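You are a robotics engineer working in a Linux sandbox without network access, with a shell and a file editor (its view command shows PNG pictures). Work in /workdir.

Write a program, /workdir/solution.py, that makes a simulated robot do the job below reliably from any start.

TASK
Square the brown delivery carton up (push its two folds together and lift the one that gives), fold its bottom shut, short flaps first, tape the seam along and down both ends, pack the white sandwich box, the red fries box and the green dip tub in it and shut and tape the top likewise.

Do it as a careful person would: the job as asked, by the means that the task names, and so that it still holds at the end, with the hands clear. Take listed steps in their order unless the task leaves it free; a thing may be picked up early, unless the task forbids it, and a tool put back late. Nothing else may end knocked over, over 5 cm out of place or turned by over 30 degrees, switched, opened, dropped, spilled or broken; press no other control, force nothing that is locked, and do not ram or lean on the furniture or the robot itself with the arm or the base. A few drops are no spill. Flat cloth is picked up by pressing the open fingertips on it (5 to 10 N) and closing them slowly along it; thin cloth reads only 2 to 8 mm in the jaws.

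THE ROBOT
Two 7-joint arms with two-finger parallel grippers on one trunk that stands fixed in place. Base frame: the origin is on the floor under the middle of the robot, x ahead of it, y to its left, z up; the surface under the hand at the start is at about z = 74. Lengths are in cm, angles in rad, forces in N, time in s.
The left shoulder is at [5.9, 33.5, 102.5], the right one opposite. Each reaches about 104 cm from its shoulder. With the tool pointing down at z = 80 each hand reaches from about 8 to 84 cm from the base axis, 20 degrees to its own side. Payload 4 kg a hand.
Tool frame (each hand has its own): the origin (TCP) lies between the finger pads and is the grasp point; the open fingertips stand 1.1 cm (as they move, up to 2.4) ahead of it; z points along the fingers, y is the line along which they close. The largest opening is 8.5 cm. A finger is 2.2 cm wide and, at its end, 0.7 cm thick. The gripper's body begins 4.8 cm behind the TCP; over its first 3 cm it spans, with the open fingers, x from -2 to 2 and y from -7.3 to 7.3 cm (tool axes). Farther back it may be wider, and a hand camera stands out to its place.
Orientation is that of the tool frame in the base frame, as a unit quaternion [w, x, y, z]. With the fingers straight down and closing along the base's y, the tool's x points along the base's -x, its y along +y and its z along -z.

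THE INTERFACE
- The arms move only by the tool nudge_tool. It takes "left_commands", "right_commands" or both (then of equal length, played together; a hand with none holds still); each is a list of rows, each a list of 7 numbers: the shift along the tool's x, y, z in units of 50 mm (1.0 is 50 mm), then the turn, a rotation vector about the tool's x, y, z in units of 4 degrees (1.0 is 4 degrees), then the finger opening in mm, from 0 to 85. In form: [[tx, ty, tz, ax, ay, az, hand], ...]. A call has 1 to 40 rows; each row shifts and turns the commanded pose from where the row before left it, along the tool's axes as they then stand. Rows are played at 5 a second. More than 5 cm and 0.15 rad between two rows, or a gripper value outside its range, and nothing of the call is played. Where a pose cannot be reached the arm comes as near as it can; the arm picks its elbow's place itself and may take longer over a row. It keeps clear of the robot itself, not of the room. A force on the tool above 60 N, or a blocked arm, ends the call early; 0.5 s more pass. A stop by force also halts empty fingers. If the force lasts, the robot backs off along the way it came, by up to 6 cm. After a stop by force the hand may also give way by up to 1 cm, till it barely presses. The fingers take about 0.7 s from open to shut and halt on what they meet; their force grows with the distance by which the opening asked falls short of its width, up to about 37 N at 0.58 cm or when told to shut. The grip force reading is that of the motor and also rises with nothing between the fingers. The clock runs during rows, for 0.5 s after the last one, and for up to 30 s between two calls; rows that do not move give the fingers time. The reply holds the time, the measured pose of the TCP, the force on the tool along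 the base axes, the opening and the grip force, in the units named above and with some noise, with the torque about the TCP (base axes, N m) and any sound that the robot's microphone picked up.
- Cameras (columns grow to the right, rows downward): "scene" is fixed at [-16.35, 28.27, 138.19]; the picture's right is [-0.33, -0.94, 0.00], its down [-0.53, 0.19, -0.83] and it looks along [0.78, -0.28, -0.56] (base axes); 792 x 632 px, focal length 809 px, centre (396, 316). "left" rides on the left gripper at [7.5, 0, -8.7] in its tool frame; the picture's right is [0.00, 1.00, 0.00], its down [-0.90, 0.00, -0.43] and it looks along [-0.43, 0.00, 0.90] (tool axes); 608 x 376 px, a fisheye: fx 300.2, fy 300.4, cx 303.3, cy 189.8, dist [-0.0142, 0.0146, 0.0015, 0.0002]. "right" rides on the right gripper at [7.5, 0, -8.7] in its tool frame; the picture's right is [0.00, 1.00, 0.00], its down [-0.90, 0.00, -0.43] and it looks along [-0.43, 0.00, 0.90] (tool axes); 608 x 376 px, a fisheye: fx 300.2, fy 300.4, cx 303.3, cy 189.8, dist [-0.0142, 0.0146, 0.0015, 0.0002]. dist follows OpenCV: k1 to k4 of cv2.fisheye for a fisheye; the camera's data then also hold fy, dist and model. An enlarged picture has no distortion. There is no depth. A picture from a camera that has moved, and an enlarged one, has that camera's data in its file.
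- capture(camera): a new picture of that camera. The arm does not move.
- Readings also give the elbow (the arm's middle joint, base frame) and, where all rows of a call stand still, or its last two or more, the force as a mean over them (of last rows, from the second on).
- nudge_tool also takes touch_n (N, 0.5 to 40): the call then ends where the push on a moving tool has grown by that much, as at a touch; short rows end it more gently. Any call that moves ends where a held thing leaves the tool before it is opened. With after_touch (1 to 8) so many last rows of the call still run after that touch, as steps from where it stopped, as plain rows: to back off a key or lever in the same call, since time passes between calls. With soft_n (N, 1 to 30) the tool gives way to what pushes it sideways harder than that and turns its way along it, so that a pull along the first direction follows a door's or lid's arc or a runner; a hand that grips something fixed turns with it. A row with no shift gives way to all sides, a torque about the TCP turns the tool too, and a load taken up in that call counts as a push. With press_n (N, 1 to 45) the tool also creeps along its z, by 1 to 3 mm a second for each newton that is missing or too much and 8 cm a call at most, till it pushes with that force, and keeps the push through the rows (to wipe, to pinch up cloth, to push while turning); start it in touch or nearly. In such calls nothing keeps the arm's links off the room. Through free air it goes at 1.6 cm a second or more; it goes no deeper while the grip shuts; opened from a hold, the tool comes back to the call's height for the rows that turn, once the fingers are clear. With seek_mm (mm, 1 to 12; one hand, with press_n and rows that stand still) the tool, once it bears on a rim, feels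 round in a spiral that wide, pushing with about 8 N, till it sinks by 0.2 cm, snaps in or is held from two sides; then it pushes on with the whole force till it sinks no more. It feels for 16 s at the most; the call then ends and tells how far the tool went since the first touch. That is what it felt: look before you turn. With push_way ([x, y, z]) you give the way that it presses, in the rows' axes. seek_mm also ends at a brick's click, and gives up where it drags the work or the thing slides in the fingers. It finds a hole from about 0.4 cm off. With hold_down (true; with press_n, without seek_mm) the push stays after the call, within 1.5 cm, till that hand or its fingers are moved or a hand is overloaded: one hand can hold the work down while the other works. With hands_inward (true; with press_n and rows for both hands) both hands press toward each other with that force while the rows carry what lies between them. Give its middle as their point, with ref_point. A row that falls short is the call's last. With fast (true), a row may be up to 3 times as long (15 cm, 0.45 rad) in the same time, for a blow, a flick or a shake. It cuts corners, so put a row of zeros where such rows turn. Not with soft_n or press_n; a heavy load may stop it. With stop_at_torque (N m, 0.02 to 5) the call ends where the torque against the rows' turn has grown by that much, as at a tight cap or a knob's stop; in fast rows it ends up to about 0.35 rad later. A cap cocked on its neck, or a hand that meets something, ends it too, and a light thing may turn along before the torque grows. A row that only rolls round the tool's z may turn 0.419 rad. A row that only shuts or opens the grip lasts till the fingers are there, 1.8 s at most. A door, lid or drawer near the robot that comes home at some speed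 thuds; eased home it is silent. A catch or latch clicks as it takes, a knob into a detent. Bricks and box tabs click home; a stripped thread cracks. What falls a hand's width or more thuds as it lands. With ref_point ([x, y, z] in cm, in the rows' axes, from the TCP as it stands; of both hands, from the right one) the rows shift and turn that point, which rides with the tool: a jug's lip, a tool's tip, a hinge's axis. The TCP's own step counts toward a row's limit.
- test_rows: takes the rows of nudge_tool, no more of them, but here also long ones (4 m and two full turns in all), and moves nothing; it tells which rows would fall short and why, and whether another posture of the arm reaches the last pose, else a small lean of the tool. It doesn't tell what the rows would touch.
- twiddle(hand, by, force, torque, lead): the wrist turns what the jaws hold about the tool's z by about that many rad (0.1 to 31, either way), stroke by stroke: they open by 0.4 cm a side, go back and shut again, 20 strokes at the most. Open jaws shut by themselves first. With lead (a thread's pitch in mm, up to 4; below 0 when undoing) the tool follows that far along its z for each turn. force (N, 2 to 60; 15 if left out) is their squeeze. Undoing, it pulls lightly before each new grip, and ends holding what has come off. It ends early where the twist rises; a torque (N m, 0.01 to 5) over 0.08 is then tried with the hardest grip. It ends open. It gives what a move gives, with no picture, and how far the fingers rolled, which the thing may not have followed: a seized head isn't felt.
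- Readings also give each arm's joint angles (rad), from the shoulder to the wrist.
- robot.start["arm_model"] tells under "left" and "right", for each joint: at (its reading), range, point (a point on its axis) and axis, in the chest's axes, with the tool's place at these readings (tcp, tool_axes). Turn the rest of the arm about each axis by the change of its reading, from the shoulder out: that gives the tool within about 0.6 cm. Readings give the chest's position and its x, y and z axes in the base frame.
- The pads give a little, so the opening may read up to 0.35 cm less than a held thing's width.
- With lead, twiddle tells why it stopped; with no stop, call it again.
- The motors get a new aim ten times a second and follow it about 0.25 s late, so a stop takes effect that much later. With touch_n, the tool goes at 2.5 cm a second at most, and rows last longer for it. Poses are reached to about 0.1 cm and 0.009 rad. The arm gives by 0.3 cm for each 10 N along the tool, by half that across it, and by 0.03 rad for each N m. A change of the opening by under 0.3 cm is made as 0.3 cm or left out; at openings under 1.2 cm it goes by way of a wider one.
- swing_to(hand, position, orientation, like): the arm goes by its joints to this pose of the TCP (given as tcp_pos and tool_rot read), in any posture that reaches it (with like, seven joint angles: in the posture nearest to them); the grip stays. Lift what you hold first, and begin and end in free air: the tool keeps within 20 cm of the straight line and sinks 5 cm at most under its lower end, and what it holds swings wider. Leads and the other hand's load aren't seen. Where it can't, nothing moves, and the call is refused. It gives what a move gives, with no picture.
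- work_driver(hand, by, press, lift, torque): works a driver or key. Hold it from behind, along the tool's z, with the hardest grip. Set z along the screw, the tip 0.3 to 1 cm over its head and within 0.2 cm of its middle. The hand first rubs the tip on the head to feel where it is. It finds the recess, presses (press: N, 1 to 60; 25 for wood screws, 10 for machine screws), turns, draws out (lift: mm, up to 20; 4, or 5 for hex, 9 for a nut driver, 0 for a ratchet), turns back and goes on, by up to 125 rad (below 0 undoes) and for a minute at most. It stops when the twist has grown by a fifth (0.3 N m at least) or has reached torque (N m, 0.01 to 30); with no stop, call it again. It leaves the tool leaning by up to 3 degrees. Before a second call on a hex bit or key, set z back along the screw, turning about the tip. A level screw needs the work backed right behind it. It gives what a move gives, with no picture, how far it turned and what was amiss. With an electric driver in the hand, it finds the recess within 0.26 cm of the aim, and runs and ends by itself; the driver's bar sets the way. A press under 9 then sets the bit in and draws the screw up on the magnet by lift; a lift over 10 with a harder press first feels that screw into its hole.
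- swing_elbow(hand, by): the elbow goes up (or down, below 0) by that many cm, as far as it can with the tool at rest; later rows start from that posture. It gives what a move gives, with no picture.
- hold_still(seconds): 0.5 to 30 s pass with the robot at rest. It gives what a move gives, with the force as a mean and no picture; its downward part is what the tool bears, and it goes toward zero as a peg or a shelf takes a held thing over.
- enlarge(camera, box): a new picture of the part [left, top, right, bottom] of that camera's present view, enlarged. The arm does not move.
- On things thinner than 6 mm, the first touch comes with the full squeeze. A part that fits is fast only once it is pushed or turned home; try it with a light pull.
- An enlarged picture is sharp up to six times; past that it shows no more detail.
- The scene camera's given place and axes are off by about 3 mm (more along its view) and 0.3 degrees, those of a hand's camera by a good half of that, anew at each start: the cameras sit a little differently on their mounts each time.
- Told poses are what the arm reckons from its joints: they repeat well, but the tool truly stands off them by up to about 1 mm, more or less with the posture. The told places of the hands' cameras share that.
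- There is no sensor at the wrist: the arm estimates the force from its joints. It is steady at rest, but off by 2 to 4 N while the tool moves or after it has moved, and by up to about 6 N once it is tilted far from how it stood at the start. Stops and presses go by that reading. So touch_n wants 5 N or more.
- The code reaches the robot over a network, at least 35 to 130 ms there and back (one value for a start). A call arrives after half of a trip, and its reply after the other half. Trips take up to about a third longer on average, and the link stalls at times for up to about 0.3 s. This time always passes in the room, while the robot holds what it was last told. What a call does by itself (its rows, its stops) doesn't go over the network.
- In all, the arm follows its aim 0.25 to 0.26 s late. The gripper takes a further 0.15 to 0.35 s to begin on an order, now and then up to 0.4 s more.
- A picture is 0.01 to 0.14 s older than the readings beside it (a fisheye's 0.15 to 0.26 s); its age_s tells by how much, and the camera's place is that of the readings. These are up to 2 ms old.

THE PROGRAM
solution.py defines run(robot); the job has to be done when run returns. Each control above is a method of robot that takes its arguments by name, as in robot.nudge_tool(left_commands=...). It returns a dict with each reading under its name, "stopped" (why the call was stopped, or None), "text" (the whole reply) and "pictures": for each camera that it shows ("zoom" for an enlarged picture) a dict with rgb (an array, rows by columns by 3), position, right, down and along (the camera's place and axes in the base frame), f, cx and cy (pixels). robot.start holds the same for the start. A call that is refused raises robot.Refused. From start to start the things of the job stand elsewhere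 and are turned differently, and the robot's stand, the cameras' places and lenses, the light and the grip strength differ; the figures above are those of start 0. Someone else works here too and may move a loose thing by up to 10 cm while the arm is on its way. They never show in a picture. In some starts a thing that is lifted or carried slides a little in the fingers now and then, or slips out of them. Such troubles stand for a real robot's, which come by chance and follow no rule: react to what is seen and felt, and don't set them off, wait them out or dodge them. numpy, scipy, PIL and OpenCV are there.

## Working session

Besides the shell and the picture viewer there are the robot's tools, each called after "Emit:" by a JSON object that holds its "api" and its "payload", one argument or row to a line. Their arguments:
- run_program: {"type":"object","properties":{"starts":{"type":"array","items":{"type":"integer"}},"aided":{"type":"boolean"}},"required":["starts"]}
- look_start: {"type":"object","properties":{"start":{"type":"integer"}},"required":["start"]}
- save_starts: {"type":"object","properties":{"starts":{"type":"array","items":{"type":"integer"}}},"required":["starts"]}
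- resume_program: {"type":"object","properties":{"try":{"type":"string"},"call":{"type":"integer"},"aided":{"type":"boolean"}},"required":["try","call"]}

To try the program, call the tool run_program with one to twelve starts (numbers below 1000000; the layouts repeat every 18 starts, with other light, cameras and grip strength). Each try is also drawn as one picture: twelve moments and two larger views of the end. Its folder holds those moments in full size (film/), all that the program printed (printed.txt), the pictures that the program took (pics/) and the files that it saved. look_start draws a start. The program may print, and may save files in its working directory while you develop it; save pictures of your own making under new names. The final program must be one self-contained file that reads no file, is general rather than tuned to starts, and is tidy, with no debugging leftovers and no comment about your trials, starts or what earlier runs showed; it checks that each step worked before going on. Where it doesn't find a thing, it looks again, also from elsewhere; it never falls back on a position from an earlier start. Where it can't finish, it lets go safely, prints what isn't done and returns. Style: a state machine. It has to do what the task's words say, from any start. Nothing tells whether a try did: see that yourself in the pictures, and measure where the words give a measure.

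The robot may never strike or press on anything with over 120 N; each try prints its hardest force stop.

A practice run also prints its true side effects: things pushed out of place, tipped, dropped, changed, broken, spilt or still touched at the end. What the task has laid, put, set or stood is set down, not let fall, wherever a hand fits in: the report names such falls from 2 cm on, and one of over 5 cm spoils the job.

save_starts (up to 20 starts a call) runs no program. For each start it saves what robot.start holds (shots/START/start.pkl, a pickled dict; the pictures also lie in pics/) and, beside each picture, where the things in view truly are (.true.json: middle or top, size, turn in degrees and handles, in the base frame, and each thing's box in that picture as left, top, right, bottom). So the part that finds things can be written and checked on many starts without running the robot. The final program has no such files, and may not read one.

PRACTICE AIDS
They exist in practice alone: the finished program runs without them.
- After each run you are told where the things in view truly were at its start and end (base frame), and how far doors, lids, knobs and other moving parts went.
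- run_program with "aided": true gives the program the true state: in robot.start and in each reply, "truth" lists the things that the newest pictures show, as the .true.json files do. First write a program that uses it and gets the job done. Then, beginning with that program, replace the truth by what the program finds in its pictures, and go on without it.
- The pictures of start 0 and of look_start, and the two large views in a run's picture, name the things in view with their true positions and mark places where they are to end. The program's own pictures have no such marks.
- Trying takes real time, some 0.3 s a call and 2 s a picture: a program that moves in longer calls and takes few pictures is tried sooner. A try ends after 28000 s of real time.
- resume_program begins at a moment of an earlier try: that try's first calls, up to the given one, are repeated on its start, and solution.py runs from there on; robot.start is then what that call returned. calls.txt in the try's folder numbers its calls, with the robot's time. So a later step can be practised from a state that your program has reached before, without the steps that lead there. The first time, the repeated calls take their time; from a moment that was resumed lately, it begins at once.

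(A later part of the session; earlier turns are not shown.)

```bash
cd /workdir && for i in 6 7 8 10 11 12 14 15 16; do echo "=== exp$i"; cat dev/exp$i.py; done; cat dev/k10.py dev/util.py lg.sh mont.py
```

```text
=== exp6
def go(b, h, way):
    s = best_posture(h, way, np.array(b.last[h + '_joint angles'])); log('plan', h, s and s[2:4])
    b.swing(h, *way[0][:2], like=s[1])
def run(robot):
    b = Bot(robot)
    c = b.truth['C']; O = np.array(c['centre']); O[2] = 74.
    a = np.radians(c['yaw']); u = np.array([np.cos(a), np.sin(a), 0]); v = np.cross(UP, u)
    b.org = O; b.basis = np.column_stack([u, v, UP])
    P = lambda x, y, z: O + x * u + y * v + z * UP
    over = abs(O[0] - 58.5) < .2 and abs(O[1] + 17.5) < .2
    def L(x, z, t):
        R = rot(u, 25) @ rot(v, -t) @ frame(-UP, x=v); return (tip_pose(R, P(x, 0, z), u), R, 0)
    def Rr(x, z, t):
        R = rot(u, 25) @ rot(v, t) @ frame(-UP, x=v); return (tip_pose(R, P(x, 0, z), -u), R, 0)
    t0 = 10
    ths = list(range(15, 91, 5))
    sh = lambda t: 5 * np.clip((t - 25) / 65, 0, 1)
    pre = lambda t: np.interp(t, [15, 30, 50, 90], [1.2, .9, .3, .0])
    cs = lambda t: (np.cos(np.radians(t)), np.sin(np.radians(t)))
    lw = [L(-12 + sh(t) + .2, np.interp(t, [40, 90], [.45, .9]), np.interp(t, [15, 40, 90], [14, 16, 32])) for t in ths]
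    rw = [Rr(12 + sh(t) + 17 * cs(t)[0] - pre(t), .35 + 17 * cs(t)[1], np.interp(t, [15, 90], [t0, 28])) for t in ths]
    go(b, 'left', [L(-13, 18, 12), L(-13, .4, 12)] + lw); go(b, 'right', [Rr(30, 14, t0), Rr(30, .9, t0)] + rw)
    b.move(left=[L(-13, 3, 12), L(-13, .42, 12)], right=[Rr(30, 3, t0), Rr(30, .9, t0)], step=2)
    b.move(left=L(-11.8, .42, 12), right=Rr(28.4, .9, t0), step=.3); b.state()
    b.move(left=lw[:2], right=rw[:2], step=.5); b.state()
    b.move(left=lw[2:5], right=rw[2:5], step=.8); b.state()
    b.move(left=lw[5:11], right=rw[5:11], step=.8); b.state()
    b.move(left=lw[11:], right=rw[11:], step=.8); b.state()
    if over:
        def both(t, off=0):
            c, s = cs(t)
            return dict(left=L(-7 + 4 * c - .4 * s, .4 + 4 * s + .4 * c, np.interp(t, [90, 135], [45, 70])), right=Rr(17 + 14 * c + .4 * s + off, .4 + 14 * s - .4 * c, np.interp(t, [60, 90, 135], [50, 35, 20])))
        b.move(right=Rr(18.5, 17, 35), step=.5); b.move(right=Rr(18.5, 14.4, 35), step=.5); b.state()
        for t in (90, 100, 110, 120, 130, 135):
            b.move(**both(t), step=.6, hold=3, tag=str(t)); b.state()
        b.cap(); b.wait(10); b.state()
        for t in (125, 115, 105, 95, 85, 75, 65, 55, 45):
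            b.move(right=both(t)['right'], step=.6, hold=3, tag=str(t)); b.state()
        b.move(right=(b.cmd['right'][0] + 6 * u, None)); b.state(); b.cap(); b.wait(10); b.state()
    else:
        b.move(right=[Rr(17.2, 18.2, 20), Rr(15, 17.6, 15)], step=.5); b.state()
        b.move(right=Rr(15, 17.2, 15), step=.3, hold=3); b.state()
        b.move(left=L(-9, 4, 32), step=1); b.state(); b.cap()
        t = b.truth['C left bottom flap']; H = np.array(t['pivot']); log(t)
        R = frame(.55 * u + .6 * v - .6 * UP, x=UP)
        def F(ph, r=6.):
            c, s = cs(ph); d = -v * c + u * s; n = u * c + v * s
            return (tip_pose(R, H + r * d - .2 * n, n), R, 0)
        b.move(left=[(F(-25)[0] - 5 * u + 3 * UP, R), F(-25)], step=2); b.state()
        last = -20
        for top in (45, 90, 110, 135):
            b.move(left=[F(p) for p in np.arange(last, top + 1, 5)], step=.8, hold=3, tag=f'to {top}'); b.state(); b.cap()
            b.move(left=[F(p) for p in np.arange(top, -1, -5)], step=.8, hold=3); b.state()
            last = 0
        b.cap(); b.wait(10); b.state()
=== exp7
def boxpose(b):
    t = b.truth; l, r = np.array(t['C left wall']['centre']), np.array(t['C right wall']['centre'])
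    return (l + r) / 2, np.degrees(np.arctan2(*(r - l)[1::-1]))
def tip(b, c0, yaw0, c1, yaw1, first=True):
    def at(f, z, gap):
        c = c0 + (c1 - c0) * f; c[2] = z; u = heading(yaw0 + (yaw1 - yaw0) * f); v = np.cross(UP, u)
        Rl = frame(u * .55 + v * .25 - UP * .8, x=rot(UP, -20) @ v)
        return touch_pose(Rl, c - (12.4 + gap) * u, u), (*squeeze_pose(c, u, 1, 65, 42, 45 - 90 * f, 12.4 + gap), 60)
    fs = np.linspace(0, 1, 13); ph = np.radians(90 * fs)
    a0, a1 = c0[2] - 74, c1[2] - 74
    zs = 74 + np.maximum(a0 * np.cos(ph) + a1 * np.sin(ph), 0) + 1.2
    way = [at(f, z, -.5) for f, z in zip(fs, zs)]
    pre = [at(0, c0[2] + 16, 3), at(0, c0[2], 3)]
    for i, h in enumerate(('left', 'right')): go(b, h, [w[i] for w in pre + way])
    def run_(ws, **kw): b.move(left=[w[0] for w in ws], right=[w[1] for w in ws], **kw)
    run_(pre, step=2); run_([at(0, c0[2], -.5)], step=.4, hold=3); b.state()
    run_(way[:7], step=1, turn=4); b.state(); b.cap()
    run_(way[7:], step=1, turn=4); b.state()
    run_([at(1, c1[2] + .1, -.5)], step=.3, hold=2); b.state()
    run_([at(1, c1[2] + .1, 3)], step=.5); run_([at(1, c1[2] + 16, 4)], step=3); b.cap(); b.state()
def run(robot):
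    b = Bot(robot); b.cap()
    b.move(left=(b.cmd['left'][0] + [0, 5, 5], None), right=(b.cmd['right'][0] + [0, 0, 8], None))
    b.move(left=(b.cmd['left'][0] + [0, 3, 12], None))
    c0, yaw0 = boxpose(b); log(c0, yaw0)
    c1 = np.array([60, -20, 87.6]); b.org = np.array([60, -20, 74.]); u = heading(-72); v = np.cross(UP, u); b.basis = np.column_stack([u, v, UP])
    tip(b, c0, yaw0, c1, -72)
    for k, t in b.truth.items():
        if k.startswith('C'): log(t)
    c, yaw = boxpose(b); u = heading(yaw); v = np.cross(UP, u); top = 92.3
    def S(side, ph, r=6.3):
        cc, s = cs(ph); n = -side * u; d = UP * cc + n * s; m = n * cc - UP * s
        H = np.array([c[0], c[1], top]) + side * 12.15 * u
        lc, ls = cs(np.interp(ph, [0, 90, 130], [35, 20, 5]))
        R = rot(u, 20) @ frame(-UP * lc + n * ls, y=side * v)
        return touch_pose(R, H + r * d - .2 * m, m)
    ph = list(range(-15, 131, 5))
    for h, sd in (('left', -1), ('right', 1)): go(b, h, [(S(sd, -15)[0] + 5 * UP, S(sd, -15)[1])] + [S(sd, p) for p in ph])
    def both(ps, **kw): b.move(left=[S(-1, p) for p in ps], right=[S(1, p) for p in ps], **kw); b.state()
    both([-15], step=2)
    both(range(-10, 46, 5), hold=2); both(range(50, 91, 5), hold=2); b.cap()
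    both(range(85, 29, -5), hold=2)
    both(range(35, 131, 5), hold=2); b.cap()
    both(range(125, 59, -5), hold=2); b.cap()
=== exp8
def run(robot):
    b = Bot(robot); b.cap()
    c, u, v = setframe(b)
    def S(side, ph, r=6.3):
        cc, s = cs(ph); n = -side * u; d = UP * cc + n * s; m = n * cc - UP * s
        H = c - .6 * UP + side * 12.15 * u
        lc, ls = cs(np.interp(ph, [0, 90, 130], [25, 20, 12]))
        R = rot(u, 15) @ frame(-UP * lc + n * ls, x=side * u)
        return touch_pose(R, H + r * d - .2 * m, m)
    ph = list(range(-15, 131, 5))
    for h, sd in (('left', -1), ('right', 1)): go(b, h, [(S(sd, -15)[0] + 5 * UP, S(sd, -15)[1])] + [S(sd, p) for p in ph])
    def both(ps, **kw): b.move(left=[S(-1, p) for p in ps], right=[S(1, p) for p in ps], **kw); b.state()
    both([-15], step=2)
    both(range(-10, 131, 10), hold=2); b.cap()
    both(range(120, 49, -10), hold=2)
    both(range(60, 131, 10), hold=2); b.wait(10); b.state()
    both(range(120, 49, -10), hold=2)
    both(range(60, 131, 10), hold=2); b.wait(30); b.state()
    both(range(120, 49, -10), hold=2)
    b.move(left=(b.cmd['left'][0] + 12 * UP - 6 * u, None), right=(b.cmd['right'][0] + 12 * UP + 6 * u, None)); b.cap(); b.state()
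    def Lg(side, ph, r=6.3):
        cc, s = cs(ph); n = -side * v; d = UP * cc + n * s; m = n * cc - UP * s
        H = c - .2 * UP + side * 8.7 * v
        if side > 0: R = rot(u, -5) @ rot(v, -45) @ frame(-UP, x=u)
        else: R = rot(u, 20) @ rot(v, 25) @ frame(-UP, x=u)
        return touch_pose(R, H + r * d - .2 * m, m)
    for h, sd in (('left', 1), ('right', -1)): go(b, h, [(Lg(sd, -20)[0] + 7 * UP, Lg(sd, -20)[1])] + [Lg(sd, p) for p in range(-20, 91, 10)])
    def both(ps, **kw): b.move(left=[Lg(1, p) for p in ps], right=[Lg(-1, p) for p in ps], **kw); b.state()
    both([-20], step=2)
    both(range(-10, 31, 10), hold=2); both(range(40, 61, 10), hold=2); b.cap(); both(range(70, 91, 10), hold=2); b.cap()
    both([93], hold=2); b.wait(20); b.state()
    both(range(80, 29, -10), hold=2); b.cap(); b.wait(10); b.state()
=== exp10
def run(robot):
    b = Bot(robot); b.cap()
    c, u, v = setframe(b)
    Rh = rot(u, 8) @ frame(-UP, x=v)
    Hd = lambda h: (c + 5.7 * v + h * UP - 1.1 * Rh[:, 2], Rh, 85)
    def Lg(side, ph):
        r = np.interp(ph, [0, 40], [7.6, 6.]); cc, s = cs(ph); n = -side * v; d = UP * cc + n * s; m = n * cc - UP * s
        H = c - .2 * UP + side * 8.7 * v
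        if side > 0: R = rot(u, -3) @ rot(v, 10) @ frame(-UP, x=v)
        else: R = rot(u, 35) @ rot(v, -25) @ frame(-UP, x=u)
        return touch_pose(R, H + r * d - .2 * m, m)
    go(b, 'left', [(Lg(-1, -20)[0] + 7 * UP, Lg(-1, -20)[1])] + [Lg(-1, p) for p in range(-20, 91, 10)])
    go(b, 'right', [Hd(12), Hd(-2.3)]); b.move(right=Hd(12), hold=3); b.cap('right')
    b.move(left=Lg(-1, -20), step=2)
    b.move(right=[Hd(3), Hd(-2.3)], step=1.5, hold=2); b.state(); b.cap()
    for ps in (range(-15, 11, 5), range(15, 26, 5), range(30, 46, 5)):
        b.move(left=[Lg(-1, p) for p in ps], hold=2); b.state()
    b.cap()
    b.move(right=Hd(12), step=1.5); b.state()
    b.move(right=[(Lg(1, -20)[0] + 5 * UP, Lg(1, -20)[1], 0), Lg(1, -20)], step=2); b.state(); b.cap()
    b.move(left=[Lg(-1, p) for p in range(50, 91, 10)], hold=2); b.state()
    for ps in (range(-15, 46, 5), range(50, 91, 10)):
        b.move(right=[Lg(1, p) for p in ps], hold=2); b.state()
    b.move(left=Lg(-1, 95), right=Lg(1, 95), hold=2); b.state(); b.cap(); b.wait(10); b.state()
    b.move(left=[Lg(-1, p) for p in range(80, 29, -10)], right=[Lg(1, p) for p in range(80, 29, -10)], hold=2); b.state()
    b.move(left=(b.cmd['left'][0] + 8 * UP, None), right=(b.cmd['right'][0] + 8 * UP, None)); b.cap(); b.state()
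=== exp11
def run(robot):
    b = Bot(robot); b.cap()
    c, u, v = setframe(b)
    Rh = rot(u, 10) @ frame(-UP, x=v)
    Hd = lambda h: (c + 5.7 * v + h * UP - 1.1 * Rh[:, 2], Rh, 85)
    def Lg(side, ph, grip, back=0, r=6.6):
        cc, s = cs(ph); n = -side * v; d = UP * cc + n * s
        H = c - .2 * UP + side * 8.7 * v; g, gs = cs(15)
        R = frame(u * g - d * gs, x=d)
        return (H + r * d - (11.8 + back) * u, R, grip)
    go(b, 'left', [Lg(-1, 0, 40, 7)] + [Lg(-1, p, 0) for p in range(0, 80, 10)] + [Lg(1, p, 0) for p in range(0, 80, 10)])
    go(b, 'right', [Hd(12), Hd(-1.5)])
    b.move(left=Lg(-1, 0, 40, 7), right=Hd(12), hold=3); b.cap('left')
    b.move(left=Lg(-1, 0, 40), step=2); b.move(left=Lg(-1, 0, 0)); b.state()
    b.move(right=[Hd(3), Hd(-1.5)], step=1.5, hold=2); b.state(); b.cap()
    for ps in (range(5, 16, 5), range(20, 46, 5)):
        b.move(left=[Lg(-1, p, 0) for p in ps], hold=2); b.state()
    b.cap()
    b.move(right=[Hd(12), (Hd(14)[0] + 10 * u, None)], step=2); b.state()
    b.move(left=[Lg(-1, p, 0) for p in range(50, 76, 5)], hold=25); b.state(); b.cap()
    b.move(left=[Lg(-1, p, 0) for p in range(70, 39, -5)]); b.move(left=Lg(-1, 40, 30), hold=2); b.move(left=Lg(-1, 40, 40, 6)); b.state()
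    c, u, v = setframe(b)
    b.move(left=[Lg(1, 0, 40, 6), Lg(1, 0, 40)], step=2); b.move(left=Lg(1, 0, 0)); b.state(); b.cap()
    b.move(left=[Lg(1, p, 0) for p in range(5, 76, 5)], hold=25); b.state()
    b.move(left=[Lg(1, p, 0) for p in range(70, 39, -5)]); b.move(left=Lg(1, 40, 30), hold=2); b.move(left=Lg(1, 40, 40, 6)); b.state(); b.cap()
=== exp12
def run(robot):
    b = Bot(robot); b.cap()
    c, u, v = setframe(b)
    b.move(left=(b.cmd['left'][0] + 8 * UP, None))
    hub = np.array([66.15, -58.1, 77.]); Rt = gun_tool(45); g = hub + GRIP
    b.move(right=(b.cmd['right'][0] + 15 * u, None), step=4)
    glide(b, 'right', [(g + 25 * UP, Rt), (g + 8 * UP, Rt), (g, Rt)])
    b.move(right=[(g + 8 * UP, Rt, 50), (g, Rt, 50)], step=2); b.look(g, 40); b.move(right=(None, None, 0)); b.wait()
    b.move(right=[(g + 6 * UP, None), (g + 28 * UP, None)], step=2)
    Rl = rot(v, -40) @ frame(-UP, x=u)
    Pr = lambda h: (c - 3 * u + h * UP - Rl @ [-1.1, 0, 1.1], Rl, 85)
    b.move(left=[Pr(12), Pr(7)]); b.move(left=[Pr(0)], step=1); b.move(left=Pr(-2.2), step=.4, hold=3); b.state()
    G = lambda x, h, lean: gun_pose(c + x * u + h * UP, -u, lean)
    way = [G(26, 6, -20), G(18, -4, -20), G(14, -4, -20), G(14, 1, -10), G(0, 1, 10), G(-14, 1, 50), G(-14, -5, 58)]
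    glide(b, 'right', way)
    b.move(right=[G(17, -4, -20), G(14.6, -4, -20)], step=1.5, hold=3); b.look(c + 12 * u, 25); b.cap('right')
=== exp14
def run(robot):
    b = Bot(robot); b.cap()
    c, u, v = setframe(b); b.grip = dict(left=85, right=0)
    b.cmd['left'] = (b.cmd['left'][0] - 1.9 * UP, b.cmd['left'][1])
    G = lambda x, h, lean: gun_pose(c + x * u + h * UP, -u, lean)
    for lean, x in ((-20, 12.6), (-20, 12.0), (-40, 13.0), (-40, 12.4), (-60, 13.0), (-60, 12.4)):
        log('--', lean, x)
        b.move(right=[G(15, -4, lean), G(15, -5, lean)], step=1.5)
        b.move(right=[G(x, -5, lean)], step=.4, hold=4)
        r = b.move(right=[G(x, -2, lean)], step=.5, hold=3); b.state()
        if 'rip' in r['text']: break
    b.move(right=[G(x, 0, lean)], step=.5, hold=2)
    arc = [G(12.4 + .6 * cs(a)[0], .6 * cs(a)[1], lean * (1 - a / 90)) for a in (20, 40, 60, 90)]
    b.move(right=arc, step=.5, hold=2); b.state()
    b.move(right=[G(7, .6, 0)], step=.5, hold=2); b.state(); b.look(c + 12 * u, 25)
=== exp15
def run(robot):
    b = Bot(robot); b.cap()
    c, u, v = setframe(b); b.grip = dict(left=85, right=0)
    b.cmd['left'] = (b.cmd['left'][0] - 1.9 * UP, b.cmd['left'][1])
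    G = lambda x, h, lean: gun_pose(c + x * u + h * UP, -u, lean)
    b.move(right=[G(7, .6, -5), G(2.5, .6, -10)], step=.8, hold=2); b.state()
    p0, R0 = b.cmd['left']
    b.move(left=[(p0 + 4 * UP, R0)], step=.7, hold=3); b.state(); b.look(c, 35)
    ce, se = cs(45); ch, sh = cs(28)
    z = -(ce * (-ch * u + sh * v) + se * UP); Rh = frame(z, x=UP)
    H = lambda h: touch_pose(Rh, c - 6 * u + 5.7 * v + h * UP, -UP)
    b.move(left=[(p0 + 5 * UP - 3 * u, R0, 0), H(3)]); b.move(left=[H(0), H(-1.5)], step=.5, hold=3); b.state()
    way = [G(0, .6, 0), G(-12.4, .6, 30)]
    arc = [G(-12.4 - .3 * cs(a)[1], .6 * cs(a)[0], 30 + a / 3) for a in (30, 60, 90)]
    fits(b, 'right', way + arc + [G(-12.7, -5, 60)])
    b.move(right=way, step=.8, hold=2); b.state(); b.look(c, 35)
    b.move(right=arc, step=.5, hold=2); b.state()
    b.move(right=G(-12.7, -5.5, 60), step=.5, hold=2); b.state(); b.look(c - 10 * u, 35); b.cap('left')
    for lean in (50, 42, 36, 30, 24):
        r = b.move(right=G(-12.7, -5.5, lean), turn=2, hold=2); b.state()
    b.look(c - 10 * u, 35)
    b.move(right=G(-17, -5.5, 24), step=.5, hold=2); b.state(); b.look(c - 10 * u, 35); b.cap(); b.cap('left')
=== exp16
def run(robot):
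    b = Bot(robot); b.cap()
    c, u, v = setframe(b); b.grip = dict(left=0, right=0)
    G = lambda x, h, lean: gun_pose(c + x * u + h * UP, -u, lean)
    b.move(right=[G(-17, 5, 24), G(20, 8, 0)], step=3)
    b.move(left=(b.cmd['left'][0] + 8 * UP, None))
    z = unit(u - .6 * UP); R = frame(z, x=UP)
    b.move(left=[(c - 22 * u + 8 * UP, None), (c - 24 * u + 2 * UP, R, 85)], hold=3)
    b.cap('left'); b.zoom('left', [200, 40, 420, 260])
    z = unit(u - .6 * UP + .7 * v); R = frame(z, x=UP)
    b.move(left=[(c - 20 * u + 2 * UP - 9 * v, R, 85)], hold=3)
    b.cap('left'); b.zoom('left', [200, 40, 420, 260])
    b.look(c - 12 * u, 14)
import pickle
L=json.load(open('dev/layouts.json'))
def sample(pic,img,P):
    px=project(pic,P).astype(np.float32)
    return cv2.remap(img,px[...,0],px[...,1],cv2.INTER_LINEAR,borderValue=np.nan)
def edge(pics,O,yaw):
    best=(-1,)
    logs=[np.log(cv2.GaussianBlur(p['rgb'].astype(np.float32).max(2),(0,0),1)+8) for p in pics]
    s=np.arange(-40,40,1.); t=np.arange(-32,-9,.25)
    for a in np.arange(yaw-24,yaw+24.1,1):
        u=heading(a); v=np.cross(UP,u); P=O+s[None,:,None]*u+t[:,None,None]*v
        sc=[]
        for p,g in zip(pics,logs):
            im=sample(p,g,P); d=np.clip(im[6:]-im[:-6],-.4,.6)
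            sc.append(np.nansum(d,1)/80)
        tot=np.convolve(sum(sc),np.ones(5)/5,'same'); k=tot.argmax()
        if tot[k]>best[0]: best=(tot[k],a,t[k+3],[ (t[np.convolve(x,np.ones(5)/5,'same').argmax()+3],round(float(x.max()),2)) for x in sc])
    return best
out={}
for s in range(18):
    st=pickle.load(open(f'shots/{s}/start.pkl','rb'))
    pics=[{k:(np.array(v) if isinstance(v,list) else v) for k,v in p.items()} for p in st['pictures'].values()]
    c=L[str(s)]['brown delivery carton']; O=np.array([*c['centre'][:2],74.])
    e=edge(pics,O,c['yaw']); n=heading(e[1]+90); print(s,c['yaw'],round(float(e[0]),2),e[1],e[2],round(O@n+e[2],1),[(float(a),b) for a,b in e[3]])
    out[s]=[float(e[1]),float(O@n+e[2])]
json.dump(out,open('dev/edges.json','w'))
print(list(st['pictures']), L['1'].keys())
import glob
from PIL import Image
def loadpic(path):
    path=glob.glob(path+'*.png')[0][:-4]
    d=json.load(open(path+'.json'))
    d={k:(np.array(v) if isinstance(v,list) else v) for k,v in d.items()}
    d['rgb']=np.array(Image.open(path+'.png').convert('RGB')); return d
def gridded(im,ra,rb,res,step=1):
    im=im.copy(); ov=im.copy()
    for x in np.arange(np.ceil(ra[0]/step)*step,ra[1],step):
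        c=int(round((x-ra[0])/res)); cv2.line(ov,(c,0),(c,im.shape[0]),(0,255,255),1)
        cv2.putText(im,f'{x:g}',(c+1,10),0,.35,(255,255,0),1);cv2.putText(ov,f'{x:g}',(c+1,10),0,.35,(255,255,0),1)
    for y in np.arange(np.ceil(rb[0]/step)*step,rb[1],step):
        c=int(round((y-rb[0])/res)); cv2.line(ov,(0,c),(im.shape[1],c),(0,255,255),1)
        cv2.putText(im,f'{y:g}',(0,c-1),0,.35,(255,255,0),1);cv2.putText(ov,f'{y:g}',(0,c-1),0,.35,(255,255,0),1)
    return cv2.addWeighted(im,.7,ov,.3,0)
#!/bin/bash
# compact log view: lg.sh runprefix [from-line-pattern]
sed -e 's/ M([^)]*)//g' -e 's/ a[01] / /g' -e 's/ w0.0//g' runs/$1*/log.txt | awk '/^   truth/{sub(/^   truth /,""); printf " =>%s", $0; next} {printf "\n%s", $0} END{print ""}' | sed -n "${2:-1},${3:-\$}p" | cut -c1-${W:-230}
#!/usr/bin/env python3
# usage: mont.py run cols scale [crop=l,t,r,b] names...
import sys,glob
from PIL import Image, ImageDraw
run=sorted(glob.glob('runs/*'))[-1] if sys.argv[1]=='last' else glob.glob('runs/'+sys.argv[1]+'*')[0]
cols=int(sys.argv[2]); sc=float(sys.argv[3]); a=sys.argv[4:]; crop=None
if a and a[0].startswith('crop='): crop=[int(x) for x in a[0][5:].split(',')]; a=a[1:]
fs=[]
for n in a: fs+=sorted(glob.glob(f'{run}/pics/{n}*.png')) or sorted(glob.glob(f'{run}/{n}*.png'))
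ims=[]
for f in fs:
    im=Image.open(f).convert('RGB')
    if crop and 'scene' in f or crop and 'film' in f: im=im.crop(crop)
    im=im.resize((int(im.width*sc),int(im.height*sc)),Image.LANCZOS)
    ImageDraw.Draw(im).text((4,2),f.split('/')[-1][:-4],fill=(255,255,0),font_size=16); ims.append(im)
w=max(i.width for i in ims); h=max(i.height for i in ims)
W=Image.new('RGB',(w*cols,h*((len(ims)+cols-1)//cols)))
for k,im in enumerate(ims): W.paste(im,(w*(k%cols),h*(k//cols)))
W.save('tmp/m.png'); print(W.size,len(ims))
```

View /workdir/start0/pics/000_scene.png

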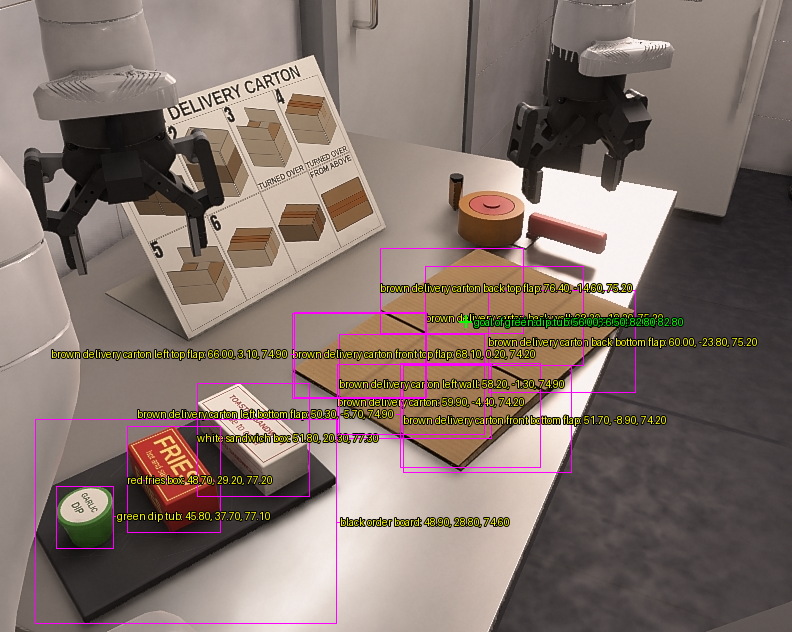

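```bash
cd /workdir && ls runs/021*/ runs/021*/pics | head -60; tail -25 runs/021*/calls.txt | cut -c1-200; cat runs/021*/printed.txt | head; df -h /workdir | tail -1; python3 - <<'E'
import pickle
st=pickle.load(open('shots/0/start.pkl','rb'))
print(st.keys())
for k,p in st['pictures'].items(): print(k,{a:(b if a!='rgb' else b.shape) for a,b in p.items()})
print(st['arm_model']['left'])
E
cat shots/0/pics/000_scene.true.json | python3 -c "
import json,sys
d=json.load(sys.stdin)
for t in (d if isinstance(d,list) else d.get('things',d)): print(json.dumps(t)[:420])"
```

```text
runs/021_start12/:
calls.txt
film
film.png
log.txt
pics
printed.txt
solution.py

runs/021_start12/pics:
149_zoom.json
149_zoom.png
150_scene.json
150_scene.png
153_scene.json
153_scene.png
154_zoom.json
154_zoom.png
159_zoom.json
159_zoom.png
163_zoom.json
163_zoom.png
164_left.json
164_left.png
170_zoom.json
170_zoom.png
172_zoom.json
172_zoom.png
173_scene.json
173_scene.png
174_left.json
174_left.png
112 305.7 s enlarge
113 305.8 s capture
114 308.2 s nudge_tool
115 310.2 s nudge_tool
116 310.3 s capture
117 310.4 s enlarge
118 312.6 s nudge_tool
119 315.6 s nudge_tool
120 315.7 s test_rows
121 324.1 s nudge_tool
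122 324.2 s enlarge
123 330.0 s nudge_tool
124 333.2 s nudge_tool
125 333.3 s enlarge
126 333.4 s capture
127 335.4 s nudge_tool
128 337.2 s nudge_tool
129 338.8 s nudge_tool
130 340.4 s nudge_tool
131 341.9 s nudge_tool
132 342.0 s enlarge
133 344.8 s nudge_tool
134 344.9 s enlarge
135 345.0 s capture
136 345.1 s capture
/dev/vda        252G  1.6G   80G   2% /
dict_keys(['stopped', 'text', 'time_s', 'left_tcp_pos', 'left_tool_rot', 'left_ft_force', 'left_moment', 'left_width', 'left_finger_force', 'left_joint angles', 'left_elbow', 'right_tcp_pos', 'right_tool_rot', 'right_ft_force', 'right_moment', 'right_width', 'right_finger_force', 'right_joint angles', 'right_elbow', 'chest position', 'chest axes', 'pictures', 'arm_model'])
scene {'position': array([-16.35,  28.27, 138.19]), 'right': array([-0.3341, -0.9425,  0.    ]), 'down': array([-0.5316,  0.1884, -0.8258]), 'along': array([ 0.7784, -0.2759, -0.564 ]), 'f': 808.6, 'cx': 396.0, 'cy': 316.0, 'age_s': 0.102, 'rgb': (632, 792, 3)}
right {'position': array([ 44.41, -16.26, 110.66]), 'right': array([ 1.e-03,  1.e+00, -3.e-04]), 'down': array([ 9.022e-01, -8.000e-04,  4.312e-01]), 'along': array([ 4.312e-01, -7.000e-04, -9.022e-01]), 'f': 300.2, 'cx': 303.3, 'cy': 189.8, 'fy': 300.4, 'dist': array([-0.0142,  0.0146,  0.0015,  0.0002]), 'model': 'fisheye', 'age_s': 0.201, 'rgb': (376, 608, 3)}
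left {'position': array([ 38.98,  28.22, 114.  ]), 'right': array([2.4e-03, 1.0e+00, 1.0e-04]), 'down': array([ 0.9021, -0.0022,  0.4316]), 'along': array([ 0.4315, -0.001 , -0.9021]), 'f': 300.2, 'cx': 303.3, 'cy': 189.8, 'fy': 300.4, 'dist': array([-0.0142,  0.0146,  0.0015,  0.0002]), 'model': 'fisheye', 'age_s': 0.205, 'rgb': (376, 608, 3)}
{'at': [-0.25744, 0.28222, -0.49829, 1.54322, 0.13771, 1.35036, 2.88887], 'range': [[-3.05433, 3.05433], [-2.19911, 2.19911], [-3.05433, 3.05433], [0.03491, 2.53073], [-3.05433, 3.05433], [-2.04204, 2.04204], [-3.05433, 3.05433]], 'point': [[6.0, 33.0, -12.84], [5.86, 33.52, 0.0], [11.37, 35.63, 20.21], [16.89, 36.5, 40.5], [36.44, 30.77, 36.04], [46.44, 28.16, 33.73], [46.45, 28.15, 16.98]], 'axis': [[0.0, 0.0, -1.0], [-0.2546, 0.967, 0.0], [0.2693, 0.0709, 0.9605], [0.2203, 0.9663, -0.1331], [0.9446, -0.2454, -0.218], [0.2516, 0.9678, 0.0008], [0.0009, 0.0006, -1.0]], 'slides': [False, False, False, False, False, False, False], 'tcp': [46.46, 28.16, 2.78], 'tool_axes': [[-1.0, 0.0016, -0.0009], [0.0016, 1.0, 0.0006], [0.0009, 0.0006, -1.0]]}
{"name": "brown delivery carton", "centre": [59.9, -4.4, 74.2], "size": [24.0, 10.1, 0.4], "yaw": -61.0, "tilt": 0, "foot_top_z": [74.0, 74.3], "box": [337, 364, 491, 438]}
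{"name": "white sandwich box", "centre": [51.8, 20.3, 77.3], "size": [13.5, 5.6, 4.3], "yaw": -159.0, "tilt": 0, "foot_top_z": [75.2, 79.5], "box": [197, 383, 309, 496]}
{"name": "brown delivery carton inside", "top": [56.0, -6.5, 82.8], "size": [22.8, 15.8], "yaw": -61.0}
{"name": "red fries box", "centre": [48.7, 29.2, 77.2], "size": [10.5, 5.4, 4.0], "yaw": -164.0, "tilt": 0, "foot_top_z": [75.2, 79.2], "box": [127, 426, 220, 532]}
{"name": "green dip tub", "centre": [45.8, 37.7, 77.1], "size": [5.2, 5.2, 3.8], "yaw": -161.0, "tilt": 0, "foot_top_z": [75.2, 79.0], "box": [56, 486, 113, 548]}
{"name": "brown delivery carton front bottom flap", "centre": [51.7, -8.9, 74.2], "handles": [[46.8, -7.2, 74.2]], "moves": "turns", "axis": [-0.49, 0.87, 0.0], "pivot": [55.5, -6.8, 74.2], "now": 0.0, "shut_open": [90.0, 0.0], "box": [403, 365, 571, 472]}
{"name": "brown delivery carton back bottom flap", "centre": [60.0, -23.8, 75.2], "handles": [[58.9, -28.9, 75.2]], "moves": "turns", "axis": [0.49, -0.87, 0.0], "pivot": [63.8, -21.7, 75.2], "now": 0.0, "shut_open": [90.0, 0.0], "box": [488, 290, 635, 392]}
{"name": "brown delivery carton left bottom flap", "centre": [50.3, -5.7, 74.9], "handles": [[48.6, -9.8, 75.0]], "moves": "turns", "axis": [0.49, -0.87, 0.03], "pivot": [54.1, -3.6, 74.9], "now": 0.0, "shut_open": [90.0, 0.0], "box": [400, 363, 540, 467]}
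{"name": "black order board", "centre": [48.9, 28.8, 74.6], "size": [18.0, 28.0, 1.2], "yaw": -161.0, "tilt": 0, "foot_top_z": [74.0, 75.2], "box": [35, 419, 336, 623]}
{"name": "brown delivery carton back wall", "centre": [68.2, -19.2, 75.2], "moves": "turns", "axis": [-0.87, -0.49, 0.0], "pivot": [74.0, -29.7, 75.0], "now": 178.0, "shut_open": [90.0, 0.0], "box": [425, 266, 583, 365]}
{"name": "brown delivery carton left wall", "centre": [58.2, -1.3, 74.9], "moves": "turns", "axis": [-0.87, -0.49, 0.0], "pivot": [62.3, -8.7, 75.0], "now": 2.0, "shut_open": [90.0, 0.0], "box": [339, 334, 484, 434]}
{"name": "brown delivery carton front top flap", "centre": [68.1, 0.2, 74.2], "handles": [[71.1, 1.9, 74.2]], "moves": "turns", "axis": [0.49, -0.87, 0.0], "pivot": [64.3, -1.9, 74.2], "now": 0.0, "shut_open": [90.0, 0.0], "box": [292, 313, 425, 398]}
{"name": "brown delivery carton left top flap", "centre": [66.0, 3.1, 74.9], "handles": [[69.0, 4.8, 74.9]], "moves": "turns", "axis": [-0.49, 0.87, -0.03], "pivot": [62.2, 1.0, 74.9], "now": 0.0, "shut_open": [90.0, 0.0], "box": [294, 312, 426, 397]}
{"name": "brown delivery carton back top flap", "centre": [76.4, -14.6, 75.2], "handles": [[79.4, -12.9, 75.2]], "moves": "turns", "axis": [-0.49, 0.87, 0.0], "pivot": [72.6, -16.7, 75.2], "now": 0.0, "shut_open": [90.0, 0.0], "box": [380, 248, 523, 333]}
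```

```bash
cd /workdir && ./lg.sh 021 | tail -22; ./lg.sh 009 | head -16; ./lg.sh 010 | head -20
```

```text
frame [ 59.95 -20.1   92.9 ] -72.08523202922582
[2]  |r p(9.2 0.1 20.1) e(0.0 0.1 0.4) F(0.3 -3.2 9.7) w2.21
   + ['heard: rip'] => fbf=90.3 Kbf=90.3 lbf=90.0 rbf=90.0 lw=89.9 C=[51.7, -22.8, 87.6] yaw=-72.0 tilt=90
[3]  |l p(-2.7 -0.1 2.9) e(-0.1 -0.0 -0.4) F(-0.2 -1.4 -1.5) w8.51 STOP  row 6 (left hand): the held thing left the tool; the comman
   + ['heard: rip'] => fbf=90.3 Kbf=90.3 lbf=90.0 rbf=90.0 lw=89.9 C=[51.7, -22.8, 87.6] yaw=-72.0 tilt=90
[6]  |l p(-6.7 6.0 5.3) e(0.1 -0.0 -0.1) F(1.2 -0.6 0.0)
[7]  |l p(-6.8 6.1 2.4) e(-0.0 0.0 1.5) F(-1.5 -1.2 19.1) => fbf=90.2 Kbf=90.3 lbf=90.0 rbf=90.0 lw=89.9 C=[51.7, -22.8, 87.6] yaw=-72.0 tilt=90
test right None
[9]  |r p(-19.4 0.0 19.7) e(0.2 0.0 0.2) F(-3.3 -1.4 4.2) w2.24
   + ['heard: rip, rip, rip, rip'] => fbf=90.2 Kbf=90.3 lbf=90.0 rbf=90.0 lw=89.9 C=[51.7, -22.8, 87.6] yaw=-72.0 tilt=90
[11]  |r p(-28.7 -0.0 12.4) e(-0.3 -0.0 -0.4) a2 F(-8.4 -3.0 -2.5) w2.21
   + ['heard: rip'] => fbf=90.2 Kbf=90.3 lbf=90.0 rbf=90.0 lw=89.9 C=[51.7, -22.8, 87.6] yaw=-72.0 tilt=90
[12]  |r p(-28.7 0.0 6.9) e(-0.3 0.0 -0.3) a2 F(-6.9 -3.1 -2.5) w2.21
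   + ['heard: rip'] => fbf=90.2 Kbf=90.3 lbf=90.0 rbf=90.0 lw=89.9 C=[51.7, -22.8, 87.6] yaw=-72.0 tilt=90
[15]  |r p(-26.1 -0.0 9.5) e(-0.2 -0.0 -0.3) F(-6.4 -0.2 -4.1) w2.21 => fbf=90.2 Kbf=90.3 lbf=90.0 rbf=90.0 lw=89.9 C=[51.7, -22.8, 87.6] yaw=-72.0 tilt=90
[16]  |r p(-23.9 -0.0 11.1) e(-0.2 -0.0 -0.4) F(-7.8 -1.3 -4.2) w2.21
   + ['heard: snap'] => fbf=90.2 Kbf=90.3 lbf=90.0 rbf=90.0 lw=89.9 C=[51.7, -22.8, 87.6] yaw=-72.0 tilt=90
[17]  |r p(-22.4 -0.0 12.5) e(-0.5 -0.0 -0.0) a2 F(-9.2 -2.2 -0.6) w2.21 => fbf=90.2 Kbf=90.3 lbf=90.0 rbf=90.0 lw=89.9 C=[51.7, -22.9, 87.6] yaw=-72.0 tilt=90
[18]  |r p(-20.8 -0.2 13.5) e(-0.8 -0.2 0.1) a2 F(-13.5 -3.2 0.3) w2.24 => fbf=90.2 Kbf=90.3 lbf=90.0 rbf=90.0 lw=89.9 C=[51.7, -22.9, 87.6] yaw=-72.0 tilt=90
[19]  |r p(-18.9 -0.2 14.5) e(-1.0 -0.2 0.4) a3 F(-12.9 -3.9 2.1) w2.27 => fbf=90.2 Kbf=90.3 lbf=90.0 rbf=90.0 lw=89.9 C=[51.8, -22.9, 87.6] yaw=-72.0 tilt=90
[21]  |r p(-22.1 0.1 13.9) e(0.1 0.1 -0.2) F(-1.7 -2.5 -2.8) w2.24 => fbf=90.2 Kbf=90.3 lbf=90.0 rbf=90.0 lw=89.9 C=[51.7, -22.9, 87.6] yaw=-72.0 tilt=90

plan left (np.float64(0.00031263543499464113), np.float64(0.8252536441518803))
[1] swing |l p(-14.2 0.1 20.4) e(-0.0 0.0 -0.0) F(0.9 -2.0 0.7) w8.51
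   q [0.211, 0.696, -0.74, 1.511, 0.876, 0.757, -1.229]
plan right (np.float64(6.209724604468384e-05), np.float64(0.6692973548984142))
[2] swing |r p(31.1 0.1 16.4) e(0.0 0.0 -0.0) F(-1.4 -3.4 1.0) w8.51
   q [-1.119, 0.808, -1.07, 1.737, 0.663, 0.642, -0.091]
[3]  |l p(-14.1 0.1 2.8) e(0.0 -0.0 -0.0) F(-1.2 -1.5 -0.3) |r p(31.0 0.1 3.3) e(-0.1 0.0 0.0) F(-1.3 -2.4 0.4)
[4]  |l p(-13.1 0.2 2.8) e(-0.2 0.1 0.0) F(-3.9 -1.6 1.0) |r p(29.7 0.0 3.4) e(0.3 -0.1 0.1) F(2.9 -2.3 -0.6) => lw=2.0 C=[58.5, -17.3, 74.2] yaw=-90.0 tilt=0
[5]  |l p(-13.7 0.3 2.8) e(-0.7 0.2 -0.0) F(-8.4 -4.2 1.2) |r p(28.7 0.0 8.7) e(0.7 -0.1 0.1) F(8.1 -3.9 1.2) => lw=2.1 C=[58.6, -16.7, 75.7] yaw=-90.0 tilt=7
[6]  |l p(-13.6 0.4 2.7) e(-1.3 0.3 -0.0) a2 F(-15.5 -3.0 2.8) |r p(28.1 0.1 12.7) e(0.9 0.0 0.3) F(10.0 -2.4 3.9) => lw=5.7 C=[58.7, -16.7, 76.6] yaw=-90.0 tilt=12
[7]  |l p(-10.4 0.3 2.9) e(-0.1 0.1 0.1) F(-5.1 -0.8 1.8) |r p(23.6 0.2 18.0) e(0.0 -0.0 0.1) F(1.2 -3.4 1.0) => lw=65.1 C=[58.5, -20.6, 74.2] yaw=-90.0 tilt=0
[8]  |l p(-8.9 0.4 3.0) e(-0.2 0.1 0.2) F(-7.9 -2.6 1.0) |r p(19.0 0.3 19.6) e(0.3 -0.0 0.2) F(5.9 -2.5 2.5) => lw=90.2 C=[58.6, -22.8, 74.2] yaw=-90.0 tilt=0
[9]  |r p(20.4 0.3 18.9) e(-0.0 -0.1 0.1) F(-0.6 -3.9 -0.5)
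[10]  |r p(20.5 0.4 16.2) e(0.1 -0.0 0.0) F(0.9 -2.8 1.4) => lw=87.4 C=[58.6, -23.0, 74.2] yaw=-90.0 tilt=0
[11] 90 |l p(-9.5 0.6 6.0) e(0.0 0.0 0.1) F(0.2 0.5 -1.1) |r p(19.3 0.4 16.3) e(0.0 0.0 0.1) F(1.5 -3.7 1.4) => lw=88.7 C=[58.5, -22.3, 74.2] yaw=-89.0 tilt=0

[2]  |l p(59.4 0.0 82.6) e(-0.1 0.1 -0.2) F(1.4 -1.5 -0.1) |r p(59.1 -53.0 93.3) e(0.0 -0.1 -0.0) F(-3.5 1.6 1.2)
[3]  |l p(59.5 3.1 94.6) e(0.0 0.2 -0.2) F(-0.3 -1.1 -1.1)
[ 58.6  -21.75  82.85] -89.52844044592383
plan left [0.   0.73]
[4] swing |l p(-15.8 2.1 26.0) e(-0.0 0.1 0.0) F(1.4 -1.5 -0.5)
   q [-0.188, 0.796, -1.166, 1.536, 0.681, 0.667, -0.799]
plan right [0.   0.22]
[5] swing |r p(17.2 -8.2 24.9) e(-0.0 -0.0 -0.0) F(-1.3 -1.3 1.1)
   q [-1.491, 1.541, -1.391, 2.309, 0.358, -0.394, -0.319]
[6]  |l p(-15.7 2.0 9.9) e(0.0 -0.0 -0.1) F(1.0 -1.7 -0.6) |r p(17.3 -8.3 8.9) e(0.0 -0.1 -0.0) F(-3.2 -1.3 1.9) w5.99
[7]  |l p(-12.7 1.3 9.9) e(-0.3 0.3 -0.1) F(-4.7 0.8 -1.1) |r p(14.4 -7.4 8.9) e(0.4 -0.2 0.0) F(1.9 -1.8 3.4) w5.99 => lw=90.2 C=[58.7, -21.8, 74.2] yaw=-90.0 tilt=0
[8]  |l p(-13.6 0.0 18.0) e(-0.3 0.2 -0.2) F(-4.7 -0.6 -2.3) |r p(14.5 -4.0 17.9) e(0.5 -0.1 -0.1) F(3.6 -1.1 -0.2) w5.99 => lw=88.2 C=[53.1, -21.9, 84.5] yaw=-80.0 tilt=45
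[10]  |l p(-14.2 -1.2 15.8) e(-0.3 0.1 -0.1) F(-6.2 -1.6 0.1) |r p(14.2 -0.1 16.0) e(0.5 -0.1 -0.1) F(3.5 -2.2 -1.6) w5.99 => lw=87.5 C=[51.2, -22.9, 88.2] yaw=-70.0 tilt=89
[11]  |l p(-14.2 -1.2 15.0) e(-0.3 0.2 0.1) F(-8.6 -1.7 4.7) |r p(14.1 -0.1 15.1) e(0.5 -0.2 0.2) F(3.2 -2.6 2.8) w5.99 => lw=87.9 C=[51.2, -22.9, 87.6] yaw=-70.0 tilt=90
[12]  |l p(-17.3 -1.3 14.8) e(0.1 0.0 -0.0) F(0.8 -0.8 -0.1) |r p(17.2 -0.0 14.9) e(0.1 -0.1 -0.1) F(-3.1 -2.3 0.1) w5.99
[13]  |l p(-18.4 -1.4 30.7) e(0.0 -0.0 -0.0) F(-1.9 -0.7 -1.7) |r p(18.0 -0.1 29.4) e(-0.2 -0.2 -1.5) F(-1.1 -2.6 1.3) w5.99
   + ['right hand out of reach, approached as far as the arm can: row 6 (row 6: joint 6 at its end (1 is at the shoulder); short by 1.5 cm and 0.0 rad)'] => lw=87.8 C=[51.1, -22.9, 87.6] yaw=-70.0 tilt=90
{'name': 'brown delivery carton', 'centre': [51.1, -22.9, 87.6], 'size': [24.0, 10.1, 0.4], 'yaw': -70.0, 'tilt': 90, 'foot_top_z': [82.6, 92.7]}
{'name': 'brown delivery carton inside', 'top': [59.3, -19.9, 92.1], 'size': [22.8, 15.8], 'yaw': -70.0}
```

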